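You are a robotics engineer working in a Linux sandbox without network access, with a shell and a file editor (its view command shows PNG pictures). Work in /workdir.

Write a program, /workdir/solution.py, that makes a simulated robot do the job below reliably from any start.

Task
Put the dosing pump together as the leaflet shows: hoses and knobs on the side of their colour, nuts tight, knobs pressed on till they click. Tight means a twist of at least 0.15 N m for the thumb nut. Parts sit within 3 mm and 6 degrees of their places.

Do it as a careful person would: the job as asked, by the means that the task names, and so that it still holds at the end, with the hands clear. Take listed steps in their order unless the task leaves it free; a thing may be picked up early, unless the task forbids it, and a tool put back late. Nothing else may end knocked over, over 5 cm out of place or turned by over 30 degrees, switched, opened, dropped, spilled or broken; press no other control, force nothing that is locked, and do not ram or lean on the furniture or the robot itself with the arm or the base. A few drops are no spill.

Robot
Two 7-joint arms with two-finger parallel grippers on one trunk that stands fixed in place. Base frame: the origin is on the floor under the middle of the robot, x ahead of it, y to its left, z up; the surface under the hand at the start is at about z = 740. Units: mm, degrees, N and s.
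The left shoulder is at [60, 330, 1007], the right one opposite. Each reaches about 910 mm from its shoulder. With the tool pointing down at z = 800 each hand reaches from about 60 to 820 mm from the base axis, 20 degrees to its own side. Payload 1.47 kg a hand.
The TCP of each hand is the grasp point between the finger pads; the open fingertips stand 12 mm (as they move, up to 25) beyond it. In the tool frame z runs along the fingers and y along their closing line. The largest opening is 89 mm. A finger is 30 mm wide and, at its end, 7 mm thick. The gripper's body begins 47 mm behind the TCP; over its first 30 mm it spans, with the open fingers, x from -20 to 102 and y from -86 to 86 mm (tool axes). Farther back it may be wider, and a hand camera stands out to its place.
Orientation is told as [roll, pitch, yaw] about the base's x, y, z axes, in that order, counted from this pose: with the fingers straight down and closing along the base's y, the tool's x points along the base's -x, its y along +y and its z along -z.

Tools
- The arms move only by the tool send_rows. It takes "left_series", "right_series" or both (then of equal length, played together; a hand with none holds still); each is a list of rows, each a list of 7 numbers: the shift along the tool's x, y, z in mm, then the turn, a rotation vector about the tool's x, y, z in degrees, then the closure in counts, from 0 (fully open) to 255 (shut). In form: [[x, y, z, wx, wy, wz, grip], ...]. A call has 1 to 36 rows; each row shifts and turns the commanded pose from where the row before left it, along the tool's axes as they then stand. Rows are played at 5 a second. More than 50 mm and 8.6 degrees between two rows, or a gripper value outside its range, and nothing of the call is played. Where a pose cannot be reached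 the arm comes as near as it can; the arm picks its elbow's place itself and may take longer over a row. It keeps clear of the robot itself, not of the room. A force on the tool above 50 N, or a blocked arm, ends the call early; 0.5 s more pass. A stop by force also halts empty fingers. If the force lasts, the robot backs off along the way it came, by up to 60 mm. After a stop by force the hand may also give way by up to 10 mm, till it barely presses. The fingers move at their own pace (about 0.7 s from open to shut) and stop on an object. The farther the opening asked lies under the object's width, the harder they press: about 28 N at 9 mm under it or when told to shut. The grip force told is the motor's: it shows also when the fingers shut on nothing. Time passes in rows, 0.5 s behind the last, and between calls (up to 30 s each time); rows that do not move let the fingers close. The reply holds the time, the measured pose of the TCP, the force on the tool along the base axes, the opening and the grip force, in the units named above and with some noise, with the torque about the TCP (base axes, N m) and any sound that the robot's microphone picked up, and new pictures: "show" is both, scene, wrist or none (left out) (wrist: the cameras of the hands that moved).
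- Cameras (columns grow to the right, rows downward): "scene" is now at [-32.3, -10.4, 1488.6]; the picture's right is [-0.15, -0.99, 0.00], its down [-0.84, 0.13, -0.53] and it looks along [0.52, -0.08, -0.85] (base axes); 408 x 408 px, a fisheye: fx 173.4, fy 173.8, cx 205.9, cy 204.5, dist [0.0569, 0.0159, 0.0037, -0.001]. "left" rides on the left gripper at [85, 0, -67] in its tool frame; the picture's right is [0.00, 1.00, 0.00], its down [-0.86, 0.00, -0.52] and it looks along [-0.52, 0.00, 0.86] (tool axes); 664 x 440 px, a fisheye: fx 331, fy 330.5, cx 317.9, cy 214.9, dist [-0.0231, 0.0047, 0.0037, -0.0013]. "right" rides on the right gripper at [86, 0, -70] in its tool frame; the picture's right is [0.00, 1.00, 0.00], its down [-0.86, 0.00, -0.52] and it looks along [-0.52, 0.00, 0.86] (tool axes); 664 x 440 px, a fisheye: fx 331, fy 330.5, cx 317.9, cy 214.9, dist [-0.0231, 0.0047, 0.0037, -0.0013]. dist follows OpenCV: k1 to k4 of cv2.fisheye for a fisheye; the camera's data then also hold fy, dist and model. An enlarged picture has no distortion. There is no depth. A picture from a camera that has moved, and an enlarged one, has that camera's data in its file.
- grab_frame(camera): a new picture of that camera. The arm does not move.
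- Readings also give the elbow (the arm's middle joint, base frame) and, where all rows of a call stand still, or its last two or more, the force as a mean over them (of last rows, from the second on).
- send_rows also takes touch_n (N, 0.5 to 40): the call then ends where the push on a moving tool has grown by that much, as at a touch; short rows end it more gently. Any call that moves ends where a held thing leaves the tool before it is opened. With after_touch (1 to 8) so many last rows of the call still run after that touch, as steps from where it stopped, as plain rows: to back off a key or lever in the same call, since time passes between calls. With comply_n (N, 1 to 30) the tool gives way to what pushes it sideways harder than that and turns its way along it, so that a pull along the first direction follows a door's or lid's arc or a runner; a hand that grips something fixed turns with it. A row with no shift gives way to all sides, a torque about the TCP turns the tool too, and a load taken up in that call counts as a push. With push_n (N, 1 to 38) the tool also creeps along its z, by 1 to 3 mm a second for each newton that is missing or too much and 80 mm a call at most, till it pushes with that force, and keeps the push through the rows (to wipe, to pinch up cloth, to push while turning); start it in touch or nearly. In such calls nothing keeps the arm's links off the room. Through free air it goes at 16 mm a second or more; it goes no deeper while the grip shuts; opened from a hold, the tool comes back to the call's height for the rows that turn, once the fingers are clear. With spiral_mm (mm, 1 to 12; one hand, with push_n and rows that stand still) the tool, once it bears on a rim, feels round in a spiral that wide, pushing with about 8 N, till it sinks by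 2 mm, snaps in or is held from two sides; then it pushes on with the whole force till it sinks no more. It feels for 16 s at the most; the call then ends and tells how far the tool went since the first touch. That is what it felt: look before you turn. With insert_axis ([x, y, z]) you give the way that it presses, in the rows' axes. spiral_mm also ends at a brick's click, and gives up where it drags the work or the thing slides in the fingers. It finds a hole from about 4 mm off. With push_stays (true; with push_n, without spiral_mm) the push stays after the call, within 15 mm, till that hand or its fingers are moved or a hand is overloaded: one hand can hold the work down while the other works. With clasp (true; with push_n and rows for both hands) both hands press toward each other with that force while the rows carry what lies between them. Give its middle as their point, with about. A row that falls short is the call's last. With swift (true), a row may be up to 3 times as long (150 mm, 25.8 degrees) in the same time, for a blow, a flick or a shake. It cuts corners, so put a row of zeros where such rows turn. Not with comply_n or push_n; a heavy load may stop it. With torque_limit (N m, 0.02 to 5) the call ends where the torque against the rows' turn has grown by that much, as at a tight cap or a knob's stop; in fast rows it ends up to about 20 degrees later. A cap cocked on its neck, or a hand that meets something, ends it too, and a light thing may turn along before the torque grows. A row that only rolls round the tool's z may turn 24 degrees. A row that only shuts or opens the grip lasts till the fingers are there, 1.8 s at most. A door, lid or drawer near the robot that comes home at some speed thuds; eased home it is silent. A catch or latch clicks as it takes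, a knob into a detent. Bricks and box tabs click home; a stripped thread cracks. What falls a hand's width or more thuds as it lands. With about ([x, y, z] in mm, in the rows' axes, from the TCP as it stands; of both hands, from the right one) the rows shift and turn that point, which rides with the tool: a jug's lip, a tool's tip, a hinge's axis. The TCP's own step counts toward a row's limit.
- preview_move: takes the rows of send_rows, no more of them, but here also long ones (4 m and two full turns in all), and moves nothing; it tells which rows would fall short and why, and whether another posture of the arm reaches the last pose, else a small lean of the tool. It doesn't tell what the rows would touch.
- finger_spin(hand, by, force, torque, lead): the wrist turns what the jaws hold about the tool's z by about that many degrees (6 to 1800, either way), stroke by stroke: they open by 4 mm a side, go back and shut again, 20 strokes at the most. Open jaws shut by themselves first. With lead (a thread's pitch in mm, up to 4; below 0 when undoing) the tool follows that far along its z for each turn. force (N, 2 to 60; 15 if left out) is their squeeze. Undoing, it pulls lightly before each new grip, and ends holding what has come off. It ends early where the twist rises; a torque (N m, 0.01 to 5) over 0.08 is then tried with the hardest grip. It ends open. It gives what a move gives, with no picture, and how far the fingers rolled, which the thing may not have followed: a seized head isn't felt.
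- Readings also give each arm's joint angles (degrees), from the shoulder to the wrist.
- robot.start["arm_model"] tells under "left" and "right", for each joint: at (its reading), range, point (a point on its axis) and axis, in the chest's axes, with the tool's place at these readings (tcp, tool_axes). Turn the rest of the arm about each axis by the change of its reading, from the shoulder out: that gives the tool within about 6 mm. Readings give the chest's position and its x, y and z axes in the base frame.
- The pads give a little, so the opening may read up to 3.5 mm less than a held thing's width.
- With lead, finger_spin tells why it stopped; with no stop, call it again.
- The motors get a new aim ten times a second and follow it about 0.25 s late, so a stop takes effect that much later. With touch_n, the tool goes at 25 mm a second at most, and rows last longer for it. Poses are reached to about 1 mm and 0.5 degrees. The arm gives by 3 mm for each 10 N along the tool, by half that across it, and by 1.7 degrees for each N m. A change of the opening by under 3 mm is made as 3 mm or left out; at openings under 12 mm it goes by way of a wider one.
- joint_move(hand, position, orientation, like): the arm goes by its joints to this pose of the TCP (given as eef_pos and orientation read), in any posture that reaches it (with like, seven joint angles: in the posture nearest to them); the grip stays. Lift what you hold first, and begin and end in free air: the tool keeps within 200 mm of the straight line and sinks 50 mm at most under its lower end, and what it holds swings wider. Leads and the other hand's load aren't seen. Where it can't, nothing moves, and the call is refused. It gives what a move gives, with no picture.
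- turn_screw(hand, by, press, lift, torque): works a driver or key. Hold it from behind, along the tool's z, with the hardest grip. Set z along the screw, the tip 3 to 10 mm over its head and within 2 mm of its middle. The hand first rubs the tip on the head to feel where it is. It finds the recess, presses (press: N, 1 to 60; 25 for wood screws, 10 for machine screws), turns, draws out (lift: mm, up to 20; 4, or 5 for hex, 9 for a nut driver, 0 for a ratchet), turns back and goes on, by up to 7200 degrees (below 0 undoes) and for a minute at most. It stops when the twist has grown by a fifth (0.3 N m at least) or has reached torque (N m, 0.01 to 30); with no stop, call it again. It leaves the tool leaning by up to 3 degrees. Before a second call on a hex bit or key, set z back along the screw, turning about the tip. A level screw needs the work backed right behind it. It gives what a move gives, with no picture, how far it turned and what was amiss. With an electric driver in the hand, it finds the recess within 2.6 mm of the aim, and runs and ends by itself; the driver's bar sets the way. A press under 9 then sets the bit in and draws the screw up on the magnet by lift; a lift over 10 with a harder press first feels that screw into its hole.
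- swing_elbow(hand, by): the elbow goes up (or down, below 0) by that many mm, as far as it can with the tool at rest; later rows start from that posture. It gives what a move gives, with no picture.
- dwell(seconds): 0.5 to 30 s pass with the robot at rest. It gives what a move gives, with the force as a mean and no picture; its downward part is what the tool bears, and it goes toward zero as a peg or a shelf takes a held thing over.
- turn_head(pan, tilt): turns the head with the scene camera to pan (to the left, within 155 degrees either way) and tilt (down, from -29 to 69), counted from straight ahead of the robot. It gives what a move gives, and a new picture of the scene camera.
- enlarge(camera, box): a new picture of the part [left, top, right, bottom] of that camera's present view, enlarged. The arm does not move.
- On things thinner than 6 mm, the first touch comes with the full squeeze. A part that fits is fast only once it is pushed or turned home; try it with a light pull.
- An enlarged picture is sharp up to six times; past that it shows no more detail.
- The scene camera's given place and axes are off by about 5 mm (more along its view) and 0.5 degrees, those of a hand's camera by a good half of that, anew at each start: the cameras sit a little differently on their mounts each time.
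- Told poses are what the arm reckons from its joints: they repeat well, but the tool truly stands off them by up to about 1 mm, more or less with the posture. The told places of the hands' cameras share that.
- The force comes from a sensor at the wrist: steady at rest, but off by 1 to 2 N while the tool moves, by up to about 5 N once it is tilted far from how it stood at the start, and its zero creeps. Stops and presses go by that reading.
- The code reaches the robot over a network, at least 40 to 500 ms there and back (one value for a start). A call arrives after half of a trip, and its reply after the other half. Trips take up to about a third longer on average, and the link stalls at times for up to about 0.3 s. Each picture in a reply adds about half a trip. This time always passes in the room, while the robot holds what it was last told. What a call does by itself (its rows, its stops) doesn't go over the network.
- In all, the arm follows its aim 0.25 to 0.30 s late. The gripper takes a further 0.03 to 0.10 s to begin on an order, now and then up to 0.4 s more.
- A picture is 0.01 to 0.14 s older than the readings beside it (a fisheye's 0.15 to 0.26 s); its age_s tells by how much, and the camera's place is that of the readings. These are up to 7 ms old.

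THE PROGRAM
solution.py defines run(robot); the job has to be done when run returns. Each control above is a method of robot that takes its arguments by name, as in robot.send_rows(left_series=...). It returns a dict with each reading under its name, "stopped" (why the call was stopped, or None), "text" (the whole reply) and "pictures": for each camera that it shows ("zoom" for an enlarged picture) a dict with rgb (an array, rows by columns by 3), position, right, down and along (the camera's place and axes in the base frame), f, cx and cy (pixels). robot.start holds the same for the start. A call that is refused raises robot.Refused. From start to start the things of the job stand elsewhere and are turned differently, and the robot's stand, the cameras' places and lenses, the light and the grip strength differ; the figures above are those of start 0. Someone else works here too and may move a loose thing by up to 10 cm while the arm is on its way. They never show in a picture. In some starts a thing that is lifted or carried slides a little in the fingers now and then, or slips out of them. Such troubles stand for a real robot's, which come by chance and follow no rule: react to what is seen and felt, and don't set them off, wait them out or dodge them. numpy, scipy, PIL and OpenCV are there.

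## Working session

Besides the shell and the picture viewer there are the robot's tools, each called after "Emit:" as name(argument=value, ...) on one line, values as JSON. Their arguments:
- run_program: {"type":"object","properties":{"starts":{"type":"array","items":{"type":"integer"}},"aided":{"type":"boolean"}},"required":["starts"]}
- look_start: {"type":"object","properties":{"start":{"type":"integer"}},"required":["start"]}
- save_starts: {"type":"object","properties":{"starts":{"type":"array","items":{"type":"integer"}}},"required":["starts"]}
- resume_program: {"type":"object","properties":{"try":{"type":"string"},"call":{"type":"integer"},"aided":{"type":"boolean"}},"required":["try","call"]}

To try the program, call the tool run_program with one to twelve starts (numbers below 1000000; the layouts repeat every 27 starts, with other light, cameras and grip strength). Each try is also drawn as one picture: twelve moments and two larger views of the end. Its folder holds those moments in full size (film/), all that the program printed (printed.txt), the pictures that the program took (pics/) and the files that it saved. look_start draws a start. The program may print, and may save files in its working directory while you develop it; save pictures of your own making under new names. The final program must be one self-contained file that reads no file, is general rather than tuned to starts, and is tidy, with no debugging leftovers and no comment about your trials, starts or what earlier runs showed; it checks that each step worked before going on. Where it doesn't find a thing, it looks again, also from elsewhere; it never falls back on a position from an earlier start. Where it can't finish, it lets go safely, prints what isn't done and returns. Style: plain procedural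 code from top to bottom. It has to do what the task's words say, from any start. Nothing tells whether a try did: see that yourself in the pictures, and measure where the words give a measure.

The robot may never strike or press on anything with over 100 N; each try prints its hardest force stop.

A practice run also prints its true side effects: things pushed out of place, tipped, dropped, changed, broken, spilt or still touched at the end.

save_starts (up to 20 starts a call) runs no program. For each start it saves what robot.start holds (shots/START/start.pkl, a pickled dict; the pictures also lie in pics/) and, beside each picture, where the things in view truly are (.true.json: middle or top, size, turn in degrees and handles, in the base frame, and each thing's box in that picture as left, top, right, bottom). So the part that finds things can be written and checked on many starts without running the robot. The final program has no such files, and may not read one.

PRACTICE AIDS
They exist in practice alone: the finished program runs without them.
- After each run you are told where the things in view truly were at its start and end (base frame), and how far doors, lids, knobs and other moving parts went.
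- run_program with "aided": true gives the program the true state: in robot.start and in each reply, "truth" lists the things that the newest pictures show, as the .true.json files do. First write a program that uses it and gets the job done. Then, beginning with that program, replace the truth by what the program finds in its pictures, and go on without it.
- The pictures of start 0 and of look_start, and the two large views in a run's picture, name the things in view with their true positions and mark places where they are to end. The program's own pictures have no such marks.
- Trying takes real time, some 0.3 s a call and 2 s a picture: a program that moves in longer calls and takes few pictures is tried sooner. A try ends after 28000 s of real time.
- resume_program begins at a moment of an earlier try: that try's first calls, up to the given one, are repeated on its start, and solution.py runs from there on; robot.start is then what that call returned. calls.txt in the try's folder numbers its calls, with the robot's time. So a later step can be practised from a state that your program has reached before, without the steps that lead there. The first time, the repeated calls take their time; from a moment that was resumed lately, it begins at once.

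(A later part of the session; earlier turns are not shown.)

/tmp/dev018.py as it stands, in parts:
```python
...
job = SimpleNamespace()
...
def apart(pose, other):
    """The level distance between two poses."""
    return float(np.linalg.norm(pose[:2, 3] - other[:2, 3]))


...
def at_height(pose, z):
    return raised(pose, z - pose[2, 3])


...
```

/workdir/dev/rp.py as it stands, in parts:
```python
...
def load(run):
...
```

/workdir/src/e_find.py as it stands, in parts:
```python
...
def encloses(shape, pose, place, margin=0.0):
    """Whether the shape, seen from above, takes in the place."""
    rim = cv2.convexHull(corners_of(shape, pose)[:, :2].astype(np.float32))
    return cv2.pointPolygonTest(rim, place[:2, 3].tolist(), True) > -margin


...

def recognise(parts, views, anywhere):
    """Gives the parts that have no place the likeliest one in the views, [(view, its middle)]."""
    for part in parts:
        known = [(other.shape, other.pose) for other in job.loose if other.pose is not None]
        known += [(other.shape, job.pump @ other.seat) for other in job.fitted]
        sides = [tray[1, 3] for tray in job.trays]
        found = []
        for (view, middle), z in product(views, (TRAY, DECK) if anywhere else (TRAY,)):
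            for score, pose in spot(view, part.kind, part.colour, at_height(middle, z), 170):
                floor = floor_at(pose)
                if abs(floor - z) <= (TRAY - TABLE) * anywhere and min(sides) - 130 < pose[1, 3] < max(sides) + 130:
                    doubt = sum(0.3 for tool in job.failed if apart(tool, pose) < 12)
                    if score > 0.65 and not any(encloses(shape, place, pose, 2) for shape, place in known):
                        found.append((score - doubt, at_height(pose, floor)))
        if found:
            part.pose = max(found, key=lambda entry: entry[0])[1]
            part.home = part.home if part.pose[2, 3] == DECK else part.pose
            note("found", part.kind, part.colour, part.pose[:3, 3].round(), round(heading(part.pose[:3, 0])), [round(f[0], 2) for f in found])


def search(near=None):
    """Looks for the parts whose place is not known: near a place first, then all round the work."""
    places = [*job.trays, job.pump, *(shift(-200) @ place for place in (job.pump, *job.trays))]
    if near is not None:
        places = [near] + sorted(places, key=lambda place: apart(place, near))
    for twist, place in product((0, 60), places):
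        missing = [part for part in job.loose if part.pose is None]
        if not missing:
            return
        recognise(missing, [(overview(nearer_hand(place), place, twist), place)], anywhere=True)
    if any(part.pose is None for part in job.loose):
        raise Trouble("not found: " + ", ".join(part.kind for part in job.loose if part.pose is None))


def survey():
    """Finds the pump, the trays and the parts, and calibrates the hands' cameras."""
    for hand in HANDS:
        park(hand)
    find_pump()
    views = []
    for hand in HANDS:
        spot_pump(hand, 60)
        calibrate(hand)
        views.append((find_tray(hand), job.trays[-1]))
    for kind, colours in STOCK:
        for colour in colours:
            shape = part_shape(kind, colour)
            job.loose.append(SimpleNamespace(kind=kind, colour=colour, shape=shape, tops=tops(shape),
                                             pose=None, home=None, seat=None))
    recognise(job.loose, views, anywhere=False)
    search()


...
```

```bash
cd /workdir && cat src/f_plan.py src/g_steps.py; cat dev/hooks.py
```

```text
# ---------------------------------------------------------------- choosing a grip

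def grips(kind):
    """The ways to hold a part: (cost, the tool's pose in the part's frame, the width between the pads)."""
    spec = KINDS[kind]
    for aside, tilt, angle in product(spec.asides, spec.tilts, spec.headings):
        by_ends = kind == "hose" and angle % 180 == 90
        width, tip = (65, 12) if by_ends else (spec.width, spec.tip)
        cost = tilt / 4 + 3 * by_ends + 3 * (aside != spec.asides[0]) + 2 * (kind == "roller" and angle == 180)
        lean = turn(y=tilt) @ shift(z=finger_length(width)) @ FINGERS_DOWN
        # A roller is held off centre on the side away from the rotor's hub, whichever way the hand faces.
        stand = shift(aside) @ turn(z=angle) if kind == "roller" else turn(z=angle) @ shift(aside)
        yield cost, raised(stand @ lean, tip + 14 * np.sin(np.radians(tilt))), width


def obstacles(but=None):
    """Points on the pump, the trays and the loose parts."""
    points = [apply(job.pump, PUMP_TOPS)] + [apply(tray, rectangle(128, 118, 9)) for tray in job.trays]
    if but is not None and floor_at(but.pose) == DECK:
        points = [apply(job.pump @ part.seat, part.tops) for part in job.fitted
                  if not encloses(part.shape, job.pump @ part.seat, but.pose)]
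    points += [apply(part.pose, part.tops) for part in job.loose if part is not but]
    return np.vstack(points + [np.zeros((1, 3))])


def clearance(tool, opening, points):
    """The least gap between the points and the space that the hand sweeps on its way in."""
    x, y, z = apply(inverse(tool), points).T
    tip = finger_length(opening)
    gaps = [np.maximum.reduce([x0 - x, x - x1, np.abs(y) - half, z - depth]) for x0, x1, half, depth in (
        (-15, 15, opening / 2 + 9, tip), (-15, 15, opening / 2 + 26, tip - 24), (-20, 20, opening / 2 + 45, tip - 45),
        (-40, 105, 60, -47))]
    return float(np.min(gaps))


def strain(hand, tool):
    """How awkward a pose is for the arm."""
    stretch, twist = arm_figures(hand, tool)
    return (twist / 100) ** 2 + max(stretch - 600, 0) / 15


def ways(part, goal):
    """The ways to take the part and to hold it at the goal."""
    spec, points = KINDS[part.kind], obstacles(part)
    points = points[np.linalg.norm(points[:, :2] - part.pose[:2, 3], axis=1) < 160]
    for hand, (cost, grip, width) in product(HANDS, grips(part.kind)):
        over = raised(goal, spec.entry + HOVER) @ grip
        if not reaches(hand, over):
            continue
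        for spin in spec.spins:
            tool = part.pose @ turn(z=spin) @ grip
            if not reaches(hand, raised(tool, SECOND_LOOK)):
                continue
            for slack in (14, 6):
                gap = clearance(tool, width + slack, points) if len(points) else 9
                if gap > 0.5:
                    total = cost + strain(hand, over) + strain(hand, tool) + max(5 - gap, 0) + (14 - slack) / 2
                    total += sum(6 for old in job.failed if apart(old, tool) < 12 and old[:3, 0] @ tool[:3, 0] > 0.8)
                    yield SimpleNamespace(cost=total, hand=hand, grip=grip, spin=spin, width=width,
                                          opening=width + slack)


def best_way(part, goal, among=None):
    return min(islice(ways(part, goal), among), key=lambda way: way.cost, default=None)


def empty_seats(kind):
    """The seats that still want a part of this kind: [(the side's colour, pose in the pump's frame)]."""
    if kind == "roller":
        seats = [(colour, HEAD[colour] @ turn(z=angle) @ shift(-14, 0, 3)) for colour in SIDE for angle in (0, 180)]
    else:
        base = {"hose": SOCKET, "knob": KNOB_SHAFT}.get(kind, HEAD)
        seats = [(colour, raised(base[colour], 42 if kind == "nut" else 0)) for colour in SIDE]
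    taken = [part.seat for part in job.fitted if part.kind == kind]
    return [(colour, seat) for colour, seat in seats if all(apart(seat, other) > 5 for other in taken)]


def moves(kind, pump, among=None):
    """Which loose part of this kind goes to which seat, and how: the way is None where no hand can do it."""
    parts, seats = [part for part in job.loose if part.kind == kind], empty_seats(kind)
    table = np.empty((len(parts), len(seats)), object)
    for (i, part), (j, (colour, seat)) in product(enumerate(parts), enumerate(seats)):
        suits = part.colour in (None, colour)
        way = best_way(part, pump @ seat, among) if suits else None
        cost = way.cost if way else 1e3 if suits else 1e6
        table[i, j] = SimpleNamespace(part=part, side=colour, seat=seat, way=way, cost=cost)
    return table[linear_sum_assignment([[move.cost for move in row] for row in table])].tolist()


def best_draw():
    """The shortest shift of the pump that brings its seats within reach, clear of the trays."""
    rims = np.vstack([apply(tray, rectangle(130, 120, 0)) for tray in job.trays])
    best = (np.inf, np.eye(4))
    for length, angle in [(0, 0), *product(range(15, 121, 15), (180, 160, 200, 140, 220))]:
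        draw = slide(angle, length)
        if length >= best[0]:
            break
        path = [apply(inverse(slide(angle, way) @ job.pump), rims) for way in (length / 2, length, length + 6)]
        if length == 0 or np.abs(np.vstack(path)[:, :2] / [121, 86]).max(1).min() > 1:
            stuck = sum(move.way is None for kind in KINDS for move in moves(kind, draw @ job.pump, 1))
            best = min(best, (length + DETOUR * stuck, draw), key=lambda entry: entry[0])
    return best[1]


# ---------------------------------------------------------------- handling

def approach(hand, tool):
    """Takes the tool through free air to above the pose."""
    take_turn(hand)
    jump(hand, at_height(tool, TRAVEL_Z))


def draw_pump(draw):
    """Slides the pump over the table, holding it by the frame of a hose socket."""
    options = [(hand, SOCKET[colour] @ turn(z=angle) @ shift(z=2 + finger_length(17)) @ FINGERS_DOWN)
               for hand, colour, angle in product(HANDS, SIDE, (0, 180))]
    options = [(hand, grip) for hand, grip in options if reaches(hand, raised(job.pump @ grip, SECOND_LOOK))]
    if not options:
        raise Trouble("the pump is out of reach")
    hand, grip = min(options, key=lambda option: strain(option[0], job.pump @ option[1]))
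    approach(hand, job.pump @ grip)
    set_fingers(hand, 27)
    if sight_pump(hand, level(grip @ FINGERS_DOWN)):
        line(hand, within_reach(hand, at_height(job.pump @ grip, LOOK_Z)))
        line(hand, raised(job.pump @ grip, SECOND_LOOK), step=15, settle=2)
        if sight_pump(hand, level(grip @ FINGERS_DOWN)) and line(hand, job.pump @ grip, step=3, touch_n=6):
            set_fingers(hand, 0)
            if abs(reading(hand, "opening") - 17) < 3:
                start = tool_pose(hand)
                line(hand, shift(*draw[:3, 3] * (1 + 6 / apart(draw, np.eye(4)))) @ job.aim[hand], step=4, touch_n=25)
                job.pump = shift(*(tool_pose(hand) - start)[:2, 3]) @ job.pump
                line(hand, tool_pose(hand))
            let_go(hand, 27)
    spot_pump(hand, 120)
    note("drawn", draw[:3, 3].round(), job.pump[:3, 3].round(), round(heading(job.pump[:3, 0])))


def lose(part, near):
    """Gives up the belief in where a part is."""
    note("LOST", part.kind, near[:3, 3].round())
    job.held, part.pose = None, None
    raise Lost(near)


def holding():
    return reading(job.held.hand, "opening") > job.held.width - 4


def check_hold():
    if not holding():
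        lose(job.held.part, tool_pose(job.held.hand))


def grasp(part, way):
    """Grips the part, looking at it from high above and again from close by; tells whether that worked."""
    hand = way.hand
    approach(hand, part.pose @ way.grip)
    set_fingers(hand, way.opening)
    if not sight_loose(hand, part, 5):
        return False
    line(hand, within_reach(hand, at_height(part.pose @ way.grip, LOOK_Z)))
    line(hand, within_reach(hand, raised(part.pose @ way.grip, SECOND_LOOK)), step=20, settle=3)
    if not sight_loose(hand, part, 1.5):
        return False
    take_bearings(hand)
    line(hand, part.pose @ way.grip, step=3, touch_n=5, settle=1)
    miss = (inverse(tool_pose(hand)) @ part.pose @ way.grip)[:3, 3]
    if np.linalg.norm(miss) > 3:
        note("blocked", miss.round(1))
        return False
    set_fingers(hand, 0)
    note("grip", reading(hand, "opening"), reading(hand, "gripper_force"), reading(hand, "wrist_force"), miss.round(1))
    in_hand = shift(miss[0], 0, miss[2]) @ inverse(way.grip)
    job.held = SimpleNamespace(hand=hand, part=part, width=way.width, pose=in_hand)
    if abs(reading(hand, "opening") - way.width) > 2.5 or not sight_held():
        let_go(hand, max(way.opening, reading(hand, "opening") + 6))
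    return job.held is not None


def pick(part, way):
    """Takes the part and lifts it clear of what it stood on."""
    part.pose = part.pose @ turn(z=way.spin)
    if not grasp(part, way):
        job.failed.append(part.pose @ way.grip)
        lose(part, part.pose)
    lift = SECOND_LOOK + (25 if floor_at(part.pose) == DECK else 0)
    line(way.hand, within_reach(way.hand, raised(job.aim[way.hand], lift)), step=12)
    check_hold()


def carry(goal, height):
    """Carries the held part to that height over the goal."""
    hand = job.held.hand
    tool = raised(goal, height) @ inverse(job.held.pose)
    rise(hand)
    check_hold()
    jump(hand, at_height(tool, TRAVEL_Z))
    check_hold()
    line(hand, within_reach(hand, tool), step=15, settle=1)


def offset(goal):
    """Where the held part is, in the goal's frame."""
    return (inverse(goal) @ tool_pose(job.held.hand) @ job.held.pose)[:3, 3]


def let_go(hand, opening):
    set_fingers(hand, opening)
    job.held = None
    line(hand, within_reach(hand, raised(job.aim[hand], 25)), step=10)
    take_bearings(hand)


def put_down(place):
    """Sets the held part down on a tray or on the table."""
    held = job.held
    carry(place, 35)
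    check_hold()
    line(held.hand, raised(place, -6) @ inverse(held.pose), step=2, touch_n=4)
    note("put down", offset(place).round(1))
    let_go(held.hand, held.width + 6)
    held.part.pose = held.part.home = place


def set_aside(move):
    """Makes a move possible that no hand can do: sets its part down in front of the pump, turned as
    needed, or else the part next to it."""
    points = obstacles()
    places = [shift(x, y, TABLE) for x, y in product((420, 360, 300), (0, 130, -130))]
    places = [place for place in places if np.linalg.norm(points[:, :2] - place[:2, 3], axis=1).min() > 85]
    near = [part for part in job.loose if apart(part.pose, move.part.pose) < 110]
    for part in sorted(near, key=lambda part: apart(part.pose, move.part.pose))[:3]:
        options = []
        for place in (place @ turn(z=angle) for place, angle in product(places[:2], range(0, 360, 60))):
            way = onward = best_way(part, place, 60)
            if part is move.part:
                onward = best_way(SimpleNamespace(kind=part.kind, pose=place), job.pump @ move.seat, 60)
            if way and onward:
                options.append((way.cost + onward.cost, way, place))
        if options:
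            _, way, place = min(options, key=lambda option: option[0])
            note("== aside", part.kind, way.hand, place[:3, 3].round())
            pick(part, way)
            put_down(place)
            return
    raise Trouble(f"no hand can bring a {move.part.kind} to its seat")


def insert(seat):
    """Lowers the held part onto its seat, feeling for the way in; tells whether it went in or slipped out there."""
    held = job.held
    hand, spec = held.hand, KINDS[held.part.kind]
    for _ in range(3):
        carry(job.pump @ seat, spec.entry + HOVER)
        if not holding():
            return True
        sight_held()
        if not sight_pump(hand, seat, placed(as_hider(held.part.shape, 9), tool_pose(hand) @ held.pose)):
            spot_pump(hand, 120)
            continue
        goal = job.pump @ seat
        home_in(hand, raised(goal, spec.entry + 4) @ inverse(held.pose), step=5)
        note("lined", offset(goal).round(2))
        line(hand, raised(goal, spec.rest - 6) @ inverse(held.pose), step=2, touch_n=5)
        note("down", offset(goal).round(2), reading(hand, "wrist_force"))
        for _ in range(2):
            x, y, z = offset(goal)
            if holding() and z > spec.rest + 2 and np.hypot(x, y) < 3:
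                send(hand, [[0] * 6] * 5, push_n=9, spiral_mm=3, insert_axis=(-held.pose[:3, 2]).tolist())
                take_bearings(hand)
                note("spiral", offset(goal).round(2), reading(hand, "wrist_force"))
        x, y, z = offset(goal)
        if not holding() or z < spec.rest + 2.5 and np.hypot(x, y) < 5:
            line(hand, tool_pose(hand))
            return True
        line(hand, raised(job.aim[hand], spec.entry + HOVER - z), step=6)
    return False


def look_at_seat(hand, part, seat, height):
    """Backs off and measures the pump, and the part that should stand `height` over its seat."""
    line(hand, within_reach(hand, at_height(job.aim[hand], LOOK_Z)), step=15)
    set_fingers(hand, 70)
    stand = inverse(job.pump) @ job.aim[hand]
    for _ in range(2):
        if sight_pump(hand, seat, placed(as_hider(part.shape, 9), raised(job.pump @ seat, height))):
            break
        spot_pump(hand, 120)
        approach(hand, job.pump @ stand)
        line(hand, within_reach(hand, job.pump @ stand), settle=2)
    return sight_seated(hand, part, seat, height)


def over_seat(hand, seat, height, tips):
    """The tool, turned as it is now, with this point of it at that height over the seat."""
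    return shift(*raised(job.pump @ seat, height)[:3, 3] - apply(job.aim[hand], tips)) @ job.aim[hand]


def tighten(hand, part, seat, height):
    """Screws down the nut that stands `height` over its seat; tells whether it is tight and down."""
    for attempt in range(3):
        set_fingers(hand, 36)
        tool = over_seat(hand, seat, height, [0, 0, finger_length(24)])
        home_in(hand, raised(tool, 18), step=10)
        twist = ""
        if line(hand, tool, step=4, touch_n=6):
            if attempt and height > 1.5:
                call("finger_spin", hand=hand, by=-180, force=30, lead=-1.0)
            for _ in range(6):
                twist = call("finger_spin", hand=hand, by=1800, force=15, torque=NUT_TORQUE, lead=1.0)["stopped"] or ""
                note("spun", (tool_pose(hand) - tool)[:3, 3].round(1), reading(hand, "wrist_force"))
                if twist:
                    break
            job.aim[hand] = tool_pose(hand)
        let_go(hand, 38)
        pose = look_at_seat(hand, part, seat, 0)
        if pose is None:
            lose(part, job.pump @ seat)
        height = max(pose[2, 3], 0)
        if height < 1.5 and "rose to the torque" in twist:
            return True
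    return False


def press_home(hand, seat):
    """Presses on the knob with the shut fingers; tells whether it clicked."""
    set_fingers(hand, 0)
    leans = job.aim[hand][2, 2] > -np.cos(np.radians(5))
    tool = over_seat(hand, seat, 18, [-9 if leans else 0, 0, finger_length(0)])
    line(hand, raised(tool, 12), step=10)
    for force in (26, 32, 38):
        line(hand, raised(tool, -30), step=2, touch_n=force)
        note("pressed", (tool_pose(hand) - tool)[:3, 3].round(1), reading(hand, "wrist_force"))
        line(hand, raised(tool, 12), step=8)
        if any("snap" in sound or "click" in sound for sound in job.heard):
            return True
    return False


def install(move):
    """Takes a part to its seat and makes it fast there."""
    part, seat, hand, spec = move.part, move.seat, move.way.hand, KINDS[move.part.kind]
    note("== install", part.kind, move.side, hand, part.pose[:3, 3].round(), move.way.spin, np.round(rotvec(move.way.grip @ FINGERS_DOWN)), move.way.opening, move.cost)
    pick(part, move.way)
    job.heard.clear()
    if not insert(seat):
        put_down(part.home)
        return
    let_go(hand, move.way.width + 8)
    pose = look_at_seat(hand, part, seat, spec.rest)
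    if pose is None:
        lose(part, job.pump @ seat)
    part.pose = job.pump @ seat @ pose
    if pose[2, 3] > spec.rest + (4 if part.kind == "roller" else 2.3):
        return
    if part.kind == "nut" and not tighten(hand, part, seat, spec.rest):
        raise Trouble("a nut did not get tight")
    if part.kind == "knob" and not press_home(hand, seat):
        raise Trouble("a knob did not click")
    part.seat = seat
    job.loose = [other for other in job.loose if other is not part]
    job.fitted.append(part)


def install_all(kind):
    """Fits the parts of one kind, trying again where one was lost or would not go in."""
    for _ in range(len(empty_seats(kind)) + 10):
        if not empty_seats(kind):
            return
        # The hand that is out already goes on while it has work.
        move = min(moves(kind, job.pump), key=lambda move: move.cost + 10 * (not move.way or job.parked[move.way.hand]))
        try:
            if move.way:
                install(move)
            else:
                set_aside(move)
        except Lost as lost:
            search(lost.args[0])
    if empty_seats(kind):
        raise Trouble(f"a {kind} would not go to its seat")


# ---------------------------------------------------------------- the job

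def begin(robot):
    start = robot.start
    job.robot, job.reply, job.lens = robot, start, dict(start["pictures"])
    chest = np.array(start["chest position"]), np.array(start["chest axes"])
    job.shoulder = {hand: chest[0] + np.array(start["arm_model"][hand]["point"][0]) @ chest[1] for hand in HANDS}
    job.drift = {hand: np.eye(4) for hand in HANDS}
    job.aim = {hand: tool_pose(hand) for hand in HANDS}
    job.mount = {hand: inverse(tool_pose(hand)) @ camera_pose(job.lens[hand]) for hand in HANDS}
    job.mount_error = {camera: np.eye(4) for camera in job.lens}
    job.closure, job.parked, job.balance = dict.fromkeys(HANDS, 0), dict.fromkeys(HANDS, False), {}
    job.held = None
    job.trays, job.loose, job.fitted, job.failed, job.heard = [], [], [], [], []


def run(robot):
    begin(robot)
    try:
        survey()
        for _ in range(3):
            draw = best_draw()
            if draw[:3, 3].any():
                draw_pump(draw)
        for kind in KINDS:
            install_all(kind)
        print("The pump is put together.")
    except (Trouble, robot.Refused) as trouble:
        print(f"Stopped: {trouble}. Not fitted:", ", ".join(kind for kind in KINDS for _ in empty_seats(kind)))
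    try:
        if job.held:
            put_down(job.held.part.home)
    except Lost:
        print("A part slipped out of the fingers.")
    for hand in HANDS:
        park(hand)


# ---- dev hooks
import pickle, os, sys, traceback
def note(*a):
    with open('log.txt','a') as f: print(f"[{job.reply['clock']:.0f}|{_calls[0]}]",*[(round(float(x),2) if isinstance(x,(float,np.floating)) else x) for x in a],file=f)
np.set_printoptions(suppress=True,linewidth=200)
_calls=[0]; _last={}
def _dump(o):
    with open('views.pkl','ab') as f: pickle.dump(o,f)
_enlarge=enlarge
def enlarge(camera,frame):
    v=_enlarge(camera,frame); v.id=_calls[0]
    jpg=cv2.imencode('.jpg',v.lens['rgb'][...,::-1],[cv2.IMWRITE_JPEG_QUALITY,97,cv2.IMWRITE_JPEG_SAMPLING_FACTOR,cv2.IMWRITE_JPEG_SAMPLING_FACTOR_444])[1].tobytes()
    _dump(dict(t='view',id=v.id,camera=camera,lens={k:x for k,x in v.lens.items() if k!='rgb'},jpg=jpg,balance=job.balance[camera],err=job.mount_error[camera],
               tool=getattr(v,'tool',None),clock=job.reply['clock'],truth=_last.get('truth'),pump=getattr(job,'pump',None),
               opening=float(reading(camera,'opening')) if camera in HANDS else 0,
               held=(job.held.part.kind,job.held.part.colour,job.held.pose) if job.held else None,
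               fitted=[(p.kind,p.colour,p.seat) for p in job.fitted],loose=[(p.kind,p.colour,p.pose) for p in job.loose]))
    return v
_fit=fit
def fit(view,shape,guess,spread,reach=3.0,frame=np.eye(4),heights=(0,)):
    pose,share=_fit(view,shape,guess,spread,reach,frame,heights)
    fr=sys._getframe(1)
    while fr.f_code.co_name.startswith('<'): fr=fr.f_back
    p=fr.f_locals.get('part') or getattr(fr.f_locals.get('held'),'part',None)
    _dump(dict(t='fit',id=view.id,by=fr.f_code.co_name,kind=p.kind if p else 'pump',colour=p.colour if p else None,shape=shape,hiders=view.hiders,guess=guess,spread=spread,reach=reach,frame=frame,heights=heights,pose=pose,share=share))
    return pose,share
def extra():
    std=('clock','left_','right_','chest','head pan','right joints','left joints')
    return [l for l in job.reply['text'].split('\n') if not l.startswith(std)]
_call=call
def call(tool,**a):
    _calls[0]+=1
    try: r=_call(tool,**a)
    except job.robot.Refused as e: note('   REFUSED',tool,e); raise
    _last['truth']=r.get('truth')
    if 'left_eef_pos' in r and tool not in('enlarge','grab_frame'):
        e=[l[:150] for l in extra() if 'picture' not in l and '.png' not in l]
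        e=[l for l in e if 'changed by as much as was asked' not in l]
        if e: note('   >',tool,e)
    return r
```

```bash
cd /workdir && ls runs | tail -70 | tr '\n' ' '; echo; cat dev/sl.py; cat dev/st.py; cat dev/stress.py
```

```text
012_start20 012_start21 012_start24 012_start3 012_start31 012_start38 012_start4 013_start12 013_start15 013_start18 013_start19 013_start22 013_start25 013_start28 013_start29 013_start33 013_start36 013_start7 013_start8 014_start54 014_start66 014_start69 014_start79 015_start55 015_start56 015_start57 015_start61 015_start62 015_start66 015_start69 015_start79 016_start79 017_start81 017_start85 017_start86 017_start87 017_start90 017_start91 017_start92 017_start94 018_start115 018_start122 018_start124 018_start125 018_start126 018_start127 018_start128 018_start129 018_start130 018_start131 018_start132 018_start134 019_start127 020_start127 021_start127 022_start127 023_start127 024_start127 025_start27 025_start56 025_start58 025_start59 025_start60 025_start63 025_start64 025_start65 025_start67 025_start68 025_start70 025_start71 
import re,glob,sys
for d in sys.argv[1:]:
  for run in sorted(glob.glob(f'runs/{d}*')):
    out=[];n=0;kind=''
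    for l in open(run+'/log.txt'):
        if '== install' in l: n+=1; kind=l.split()[3]
        m=re.search(r'held (\w+) \[(.*?)\] \[(.*?)\] ([\d.]+)',l)
        if m:
            v=[float(x) for x in m[2].split()]; r=[float(x) for x in m[3].split()]
            if abs(v[2])>1.3 or abs(v[0])>1.3 or abs(r[0])>2 or abs(r[1])>2.5: out.append(f'{n}:{m[1]}{v}{r}@{m[4]}')
        m=re.search(r'\] spiral \[(.*?)\]',l)
        if m and kind!='knob': out.append(f'{n}:{kind} spiral {m[1].split()}')
        if 'left the tool' in l: out.append(f'{n}:{kind} OUT')
    print(run[-3:],*out)
import re,sys,glob,collections,numpy as np
S=collections.defaultdict(list)
for d in sys.argv[1:]:
  for run in sorted(glob.glob(f'runs/{d}*')):
    ev=[]
    for l in open(run+'/log.txt'):
        m=re.match(r'\[(\d+)\|(\d+)\] (loose|held|seated|pump)( \w+)?.* ([\d.]+)$',l.strip())
        if m:
            k=m[3]+(m[4] or '')
            if m[3]=='loose': k+=' '+l.split()[3]
            S[k].append((float(m[5]),run[-3:].strip('t'),int(m[2])))
        if re.search('LOST|blocked|REFUSED|aside|put down|drawn',l): ev.append(l.strip())
    t=open(run+'/log.txt').read()
    print(run,'spirals',t.count('] spiral'),'installs',t.count('== install'),'last',t.strip().split('\n')[-1][:12],ev[:6])
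for k in sorted(S):
    v=sorted(S[k]); print(f'{k:18s} n={len(v):3d} med={v[len(v)//2][0]:.2f}',' '.join(f'{a}@{b}#{c}' for a,b,c in v[:6]))

PLAN={(592, 54): ('roller', 'rotor', 'low'), (596, -93): ('nut', 'rotor', 'rise'), (540, -33): ('roller', 'hose', 'rise'), (544, -37): ('hose', 'cover', 'rise'), (574, -87): ('cover', 'roller', 'jump'), (612, -92): ('rotor', 'rotor', 'hover'), (571, -88): ('knob', 'nut', 'rise'), (499, -37): ('roller', 'hose', 'hover'), (561, -56): ('nut', 'cover', 'hover'), (511, -89): ('roller', 'nut', 'hover'), (541, -14): ('rotor', 'knob', 'hover'), (591, -80): ('roller', 'hose', 'mid')}
_st={}
_run=run
def run(robot):
    c=[t['centre'] for t in robot.start['truth'] if t['name']=='dosing pump'][0]
    _st['aside'],_st['drop'],_st['when']=PLAN[min(PLAN,key=lambda k:abs(k[0]-c[0])+abs(k[1]-c[1]))]
    _run(robot)
_moves=moves
def moves(kind,pump,among=None):
    ms=_moves(kind,pump,among)
    if among is None and kind==_st['aside']:
        _st['aside']=None
        for m in ms: m.way=None; m.cost=1e3
    return ms
def _drop(when):
    if job.held and job.held.part.kind==_st['drop'] and when==_st['when'] and sys._getframe(2).f_code.co_name=='insert':
        _st['drop']=None; h=job.held.hand; note('FORCED DROP',when,tool_pose(h)[:3,3].round())
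        set_fingers(h,job.held.width+7); set_fingers(h,0)
def carry(goal,height):
    hand = job.held.hand
    tool = raised(goal, height) @ inverse(job.held.pose)
    _drop('low')
    rise(hand)
    _drop('rise')
    check_hold()
    if _st['when']=='mid' and job.held.part.kind==_st['drop']:
        jump(hand, shift(*(tool-job.aim[hand])[:2,3]*.5)@job.aim[hand]); _drop('mid')
    jump(hand, at_height(tool, TRAVEL_Z))
    _drop('jump')
    check_hold()
    line(hand, within_reach(hand, tool), step=15, settle=1)
    _drop('hover')
```

```bash
cd /workdir && ls runs/025_start60; grep -n "found\|LOST\|install\|loose roller" runs/025_start60/log.txt 2>/dev/null | sed -n 1,80p | cut -c1-220
```

```text
calls.txt
film
film.png
log.txt
pics
printed.txt
solution.py
views.pkl
5:[67|43] found cover None [ 631. -429.  744.] -90 [1.3, 1.3]
6:[67|43] found cover None [629. 261. 744.] -90 [1.3]
7:[67|43] found hose yellow [608. 147. 744.] -90 [1.01]
8:[67|43] found hose blue [ 608. -312.  744.] -90 [1.0]
9:[67|43] found rotor None [ 518. -299.  744.] 90 [1.0, 1.05]
10:[67|43] found rotor None [518. 132. 744.] 90 [1.0]
11:[67|43] found knob yellow [533. 292. 744.] 0 [1.0]
12:[67|43] found knob blue [ 533. -464.  744.] 0 [1.0]
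13:[67|43] found nut None [502. 246. 744.] 0 [1.0, 1.0]
14:[67|43] found nut None [ 502. -414.  744.] 0 [1.0]
15:[67|43] found roller None [496. 193. 744.] 0 [1.0, 1.0, 1.0, 1.0]
16:[67|43] found roller None [545. 195. 744.] 0 [1.0, 1.0, 1.0]
17:[67|43] found roller None [ 496. -365.  744.] 0 [1.0, 1.0]
18:[67|43] found roller None [ 545. -365.  744.] 0 [1.0]
19:[67|43] == install rotor yellow right [518. 132. 744.] 180 [0. 0. 0.] 32 0.58
30:[106|68] == install rotor blue right [ 518. -299.  744.] 0 [0. 0. 0.] 32 1.4
41:[144|94] == install roller yellow right [ 496. -365.  744.] 180 [0. 0. 0.] 29 0.36
42:[149|98] loose roller 5 [-0.13 -0.07  0.  ] 0.0 0.99
43:[152|101] loose roller 1.5 [0.18 0.05 0.  ] 0.0 0.99
47:[165|109] LOST roller [604.  -4. 935.]
48:[168|112] found roller None [ 530. -157.  792.] 0 [0.82, 0.72, 0.71, 0.71, 0.88, 0.82, 0.67]
49:[168|112] == install roller yellow right [ 530. -157.  792.] 200 [0. 0. 0.] 29 0.36
50:[172|115] loose roller 5 [0.85 0.06 0.15] 0.0 0.08
51:[172|115] LOST roller [ 530. -157.  792.]
52:[175|118] found roller None [ 575. -193.  792.] 0 [0.71, 0.68]
53:[175|118] == install roller yellow right [ 575. -193.  792.] 200 [0. 0. 0.] 29 0.36
54:[178|121] loose roller 5 [-1.9   0.1   1.22] 0.1 0.28
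55:[178|121] LOST roller [ 575. -193.  792.]
56:[181|124] found roller None [ 611. -195.  792.] 0 [0.4, 0.38, 0.66]
57:[181|124] == install roller yellow right [ 611. -195.  792.] 200 [0. 0. 0.] 29 0.36
58:[184|127] loose roller 5 [-2.96 -1.2   0.38] 0.0 0.22
59:[184|127] LOST roller [ 611. -195.  792.]
60:[189|130] found roller None [ 595. -195.  792.] 0 [0.39, 0.69, 0.36]
61:[189|130] == install roller yellow right [ 595. -195.  792.] 180 [0. 0. 0.] 29 0.37
62:[192|133] loose roller 5 [-1.52 -0.75 -1.33] 0.0 0.33
63:[192|133] LOST roller [ 595. -195.  792.]
64:[194|136] found roller None [ 574. -195.  792.] 0 [0.11, 0.39, 0.05]
65:[194|136] == install roller yellow right [ 574. -195.  792.] 160 [0. 0. 0.] 29 0.47
66:[199|139] loose roller 5 [ 1.24 -1.86  0.86] -0.0 0.36
67:[199|139] LOST roller [ 574. -195.  792.]
68:[202|142] found roller None [ 572. -195.  792.] 0 [-0.22, 0.08, 0.05]
69:[202|142] == install roller yellow right [ 572. -195.  792.] 240 [0. 0. 0.] 29 0.55
70:[205|145] loose roller 5 [-3.3  -0.35  0.23] 0.0 0.13
71:[205|145] LOST roller [ 572. -195.  792.]
72:[208|148] found roller None [ 590. -195.  792.] 0 [-0.18, 0.11, 0.06]
73:[208|148] == install roller yellow right [ 590. -195.  792.] 220 [0. 0. 0.] 29 0.42
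74:[211|151] loose roller 5 [-1.    0.91 -0.04] -0.0 0.1
75:[211|151] LOST roller [ 590. -195.  792.]
76:[214|154] found roller None [ 611. -195.  792.] 0 [-0.49, -0.21, 0.05]
77:[214|154] == install roller yellow right [ 611. -195.  792.] 160 [0. 0. 0.] 29 0.47
78:[217|157] loose roller 5 [ 2.92 -1.28  1.05] 0.0 0.25
79:[217|157] LOST roller [ 611. -195.  792.]
80:[220|160] found roller None [ 595. -195.  792.] 0 [0.11, -0.2, -0.24]
81:[220|160] == install roller yellow right [ 595. -195.  792.] 140 [0. 0. 0.] 29 0.64
82:[224|163] loose roller 5 [-0.12 -0.62 -0.03] 0.0 0.24
83:[224|163] LOST roller [ 595. -195.  792.]
84:[227|166] found roller None [ 595. -195.  792.] 0 [-0.19, -0.2]
85:[227|166] == install roller yellow right [ 595. -195.  792.] 260 [0. 0. 0.] 29 0.78
86:[231|169] loose roller 5 [-2.8   0.01  0.2 ] 0.0 0.12
87:[231|169] LOST roller [ 595. -195.  792.]
88:[234|172] found roller None [ 574. -195.  792.] 0 [-1.1, -0.21, -0.25]
89:[234|172] == install roller yellow right [ 545. -365.  744.] 180 [0. 0. 0.] 29 0.36
90:[238|175] loose roller 5 [-0.41  0.18  0.  ] 0.0 0.99
91:[241|178] loose roller 1.5 [-0.21 -0.01  0.  ] 0.0 1.0
100:[267|197] == install roller blue right [ 574. -195.  792.] 120 [0. 0. 0.] 29 1.03
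101:[273|201] loose roller 5 [-0.04 -0.66  2.68] 0.0 0.29
102:[273|201] LOST roller [ 574. -195.  792.]
103:[277|204] found roller None [ 655. -126.  740.] 0 [0.65, -0.51, -0.52]
104:[277|204] == install roller blue right [496. 193. 744.] 240 [0. 0. 0.] 29 1.41
105:[281|207] loose roller 5 [0.01 0.9  0.  ] 0.0 1.0
106:[284|210] loose roller 1.5 [-0.9   0.96  0.  ] 0.0 0.02
107:[284|210] LOST roller [496. 193. 744.]
108:[293|215] found roller None [525. 133. 744.] 0 [1.0, 0.67]
```

```bash
cd /workdir && rm -rf old4 && cp -r src old4 && python - <<'E'
p='src/e_find.py'; s=open(p).read()
s=s.replace('''def recognise(parts, views, anywhere):
    """Gives the parts that have no place the likeliest one in the views, [(view, its middle)]."""''','''def recognise(parts, views, least, anywhere):
    """Gives each part the likeliest place in the views, [(view, its middle)], if one scores at least so much."""''')
s=s.replace('''                    doubt = sum(0.3 for tool in job.failed if apart(tool, pose) < 12)
                    if score > 0.65 and not any(encloses(shape, place, pose, 2) for shape, place in known):
                        found.append((score - doubt, at_height(pose, floor)))
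''','''                    score -= sum(0.12 for tool in job.failed if apart(tool, pose) < 15)
                    if score > least and not any(encloses(shape, place, pose, 2) for shape, place in known):
                        found.append((score, at_height(pose, floor)))
''')
s=s.replace('''    """Looks for the parts whose place is not known: near a place first, then all round the work."""''','''    """Looks for the parts whose place is not known: near a place first, then all round the work,
    and then again from other sides, asking less of their looks."""''')
s=s.replace('''    for twist, place in product((0, 60), places):''','''    for (twist, least), place in product(((0, 0.83), (60, 0.7), (-60, 0.55)), places):''')
s=s.replace('''place)], anywhere=True)''','''place)], least, anywhere=True)''')
s=s.replace('''recognise(job.loose, views, anywhere=False)''','''recognise(job.loose, views, 0.65, anywhere=False)''')
open(p,'w').write(s)
E
grep -h "\] found" runs/0{13,17,18,25}_*/log.txt | awk '{print}' | python -c "
import sys,re,collections
S=collections.defaultdict(list)
for l in sys.stdin:
    m=re.match(r'\[(\d+)\|(\d+)\] found (\w+) \w+ \[(.*?)\] (\S+) \[(.*)\]',l)
    sc=[float(x) for x in m[6].split(',')]
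    z=float(m[4].split()[2])
    S[(m[3],int(m[2])>60,z)].append(max(sc))
for k in sorted(S): v=sorted(S[k]); print(k,len(v),v[:10],v[len(v)//2])
"
```

```text
('cover', False, 744.0) 64 [0.7, 0.7, 1.03, 1.15, 1.18, 1.22, 1.22, 1.23, 1.25, 1.25] 1.3
('cover', True, 744.0) 2 [1.3, 1.3] 1.3
('hose', False, 744.0) 64 [0.99, 0.99, 0.99, 0.99, 0.99, 0.99, 0.99, 0.99, 0.99, 0.99] 1.0
('hose', True, 740.0) 1 [0.9] 0.9
('hose', True, 744.0) 3 [1.0, 1.01, 1.01] 1.01
('knob', False, 744.0) 64 [1.0, 1.0, 1.0, 1.0, 1.0, 1.0, 1.0, 1.0, 1.0, 1.0] 1.0
('knob', True, 744.0) 11 [-2.3, -2.0, -1.7, -1.4, -1.1, -0.8, -0.5, -0.2, 0.1, 0.4] -0.8
('nut', False, 744.0) 64 [0.88, 0.9, 0.93, 0.95, 0.98, 0.98, 0.99, 0.99, 0.99, 0.99] 1.0
('nut', True, 744.0) 2 [1.0, 1.0] 1.0
('roller', False, 744.0) 128 [1.0, 1.0, 1.0, 1.0, 1.0, 1.0, 1.0, 1.0, 1.0, 1.0] 1.0
('roller', True, 740.0) 1 [0.65] 0.65
('roller', True, 744.0) 9 [1.0, 1.0, 1.0, 1.0, 1.0, 1.0, 1.0, 1.0, 1.0] 1.0
('roller', True, 792.0) 11 [-0.21, -0.19, 0.05, 0.08, 0.11, 0.11, 0.39, 0.66, 0.69, 0.71] 0.11
('rotor', False, 744.0) 67 [0.91, 0.92, 0.95, 0.96, 0.96, 0.97, 0.97, 0.97, 0.97, 0.98] 1.01
('rotor', False, 792.0) 1 [0.85] 0.85
('rotor', True, 744.0) 3 [0.93, 0.97, 0.99] 0.97grep: runs/013_*/log.txt: No such file or directory
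```

```bash
cd /workdir && grep -c "LOST" runs/0{17,18,25}_*/log.txt; grep -l "found knob.*-2.3" runs/0{17,18,25}_*/log.txt; grep -h "found cover.*\[0.7\|found cover.*0\.7\]" runs/0{17,18,25}_*/log.txt
```

```text
runs/017_start81/log.txt:1
runs/017_start85/log.txt:0
runs/017_start86/log.txt:1
runs/017_start87/log.txt:1
runs/017_start90/log.txt:1
runs/017_start91/log.txt:0
runs/017_start92/log.txt:1
runs/017_start94/log.txt:11
runs/018_start115/log.txt:1
runs/018_start122/log.txt:1
runs/018_start124/log.txt:1
runs/018_start125/log.txt:0
runs/018_start126/log.txt:0
runs/018_start127/log.txt:1
runs/018_start128/log.txt:1
runs/018_start129/log.txt:0
runs/018_start130/log.txt:0
runs/018_start131/log.txt:1
runs/018_start132/log.txt:0
runs/018_start134/log.txt:0
runs/025_start27/log.txt:2
runs/025_start56/log.txt:1
runs/025_start58/log.txt:2
runs/025_start59/log.txt:1
runs/025_start60/log.txt:13
runs/025_start63/log.txt:1
runs/025_start64/log.txt:1
runs/025_start65/log.txt:1
runs/025_start67/log.txt:0
runs/025_start68/log.txt:0
runs/025_start70/log.txt:2
runs/025_start71/log.txt:2
runs/017_start94/log.txt
[71|43] found cover None [ 619. -444.  744.] -100 [0.7, 1.3]
[71|43] found cover None [628. 248. 744.] -90 [0.7]
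[76|46] found cover None [ 627. -358.  744.] -100 [0.7, 1.3]
[76|46] found cover None [627. 359. 744.] -80 [0.7]
```

```bash
cd /workdir && grep -H "found cover.*0\.7" runs/0{17,18,25}_*/log.txt; cat dev/r5.py; cat dev/rp.py
```

```text
runs/025_start68/log.txt:[71|43] found cover None [ 619. -444.  744.] -100 [0.7, 1.3]
runs/025_start68/log.txt:[71|43] found cover None [628. 248. 744.] -90 [0.7]
runs/025_start70/log.txt:[76|46] found cover None [ 627. -358.  744.] -100 [0.7, 1.3]
runs/025_start70/log.txt:[76|46] found cover None [627. 359. 744.] -80 [0.7]
exec(open('/workdir/dev/rp.py').read())
ims=[]
for spec in sys.argv[2:]:
    run,ids=spec.split(':'); V,F=load('runs/'+run)
    for i in ids.split(','):
        plain=i.endswith('p'); i=int(i.rstrip('p'))
        fs=[f for f in F if f['id']==i]
        if plain or not fs: ims.append(draw(mkview(V[i]),None,None,f'{run[-7:]} #{i}',int(sys.argv[1])))
        else: ims.append(show(max(fs,key=lambda f:f['share']),int(sys.argv[1])))
sheet(ims,min(len(ims),1920//int(sys.argv[1])))
import sys; sys.path.insert(0,'/workdir/dev')
import glob,pickle,time
for f in sorted(glob.glob('/workdir/src/[a-y]_*.py')): exec(compile(open(f).read(),f,'exec'))
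np.set_printoptions(suppress=True,linewidth=200)
def note(*a): pass
job.mount_error={}
def load(run):
    V={};F=[]
    with open(run+'/views.pkl','rb') as f:
        while True:
            try: o=pickle.load(f)
            except EOFError: break
            o['run']=run
            if o['t']=='view': V[o['id']]=o
            else: o['v']=V[o['id']]; F.append(o)
    return V,F
def mkview(o,hiders=None):
    rgb=cv2.imdecode(np.frombuffer(o['jpg'],np.uint8),1)[...,::-1]
    lens=dict(o['lens'],rgb=rgb); job.mount_error[o['camera']]=o['err']
    v=SimpleNamespace(camera=o['camera'],lens=lens,told=camera_pose(lens),rgb=rgb.astype(np.float32)*o['balance'],planes={},tool=o['tool'],hiders=[])
    v.hiders=list(hiders) if hiders is not None else (placed(finger_shape(o['opening']),o['tool']) if o['tool'] is not None else [])
    return v
def draw(v,shape,pose,text='',size=460,crop=None):
    im=np.clip(255*(v.rgb/np.percentile(v.rgb,98))**.7*.9,0,255).astype(np.uint8).copy()
    if shape is not None:
        for pts,n,c in outline(v,shape,pose):
            for p in project(v.lens,apply(inverse(eye(v))@pose,pts)): cv2.circle(im,tuple((p*16).astype(int)),14,(0,255,0),-1,cv2.LINE_AA,4)
    if crop: im=im[crop[1]:crop[3],crop[0]:crop[2]]
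    im=cv2.resize(im,(size,size),interpolation=cv2.INTER_AREA)
    cv2.putText(im,text,(5,size-8),0,.5,(255,255,0),1,cv2.LINE_AA)
    return im
def sheet(ims,cols=4,out='/workdir/v.png'):
    while len(ims)%cols: ims.append(np.zeros_like(ims[0]))
    cv2.imwrite(out,np.vstack([np.hstack(ims[i:i+cols]) for i in range(0,len(ims),cols)])[...,::-1])
def six(T): return np.r_[T[:3,3],rotvec(T)].round(2)
def show(f,size=460): return draw(mkview(f['v'],f['hiders']),f['shape'],f['pose'],f"{f['run'][-7:]} #{f['id']} {f['by'][6:]} {f['share']:.2f}",size)
```

```bash
cd /workdir && python - <<'E'
exec(open('/workdir/dev/rp.py').read())
for r in ('025_start68','025_start70'):
    V,F=load('runs/'+r); print([ (i,V[i]['camera']) for i in V if i<50])
E
```

```text
[(4, 'scene'), (7, 'left'), (10, 'left'), (13, 'left'), (16, 'left'), (19, 'left'), (23, 'left'), (27, 'right'), (30, 'right'), (33, 'right'), (36, 'right'), (39, 'right'), (43, 'right'), (46, 'right'), (49, 'right')]
[(4, 'scene'), (7, 'left'), (10, 'left'), (13, 'left'), (16, 'left'), (19, 'left'), (22, 'left'), (26, 'left'), (30, 'right'), (33, 'right'), (36, 'right'), (39, 'right'), (42, 'right'), (46, 'right'), (49, 'right')]
```

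```bash
cd /workdir && python dev/r5.py 640 025_start68:23p,43p 025_start70:26p
```

```text
(no output)
```

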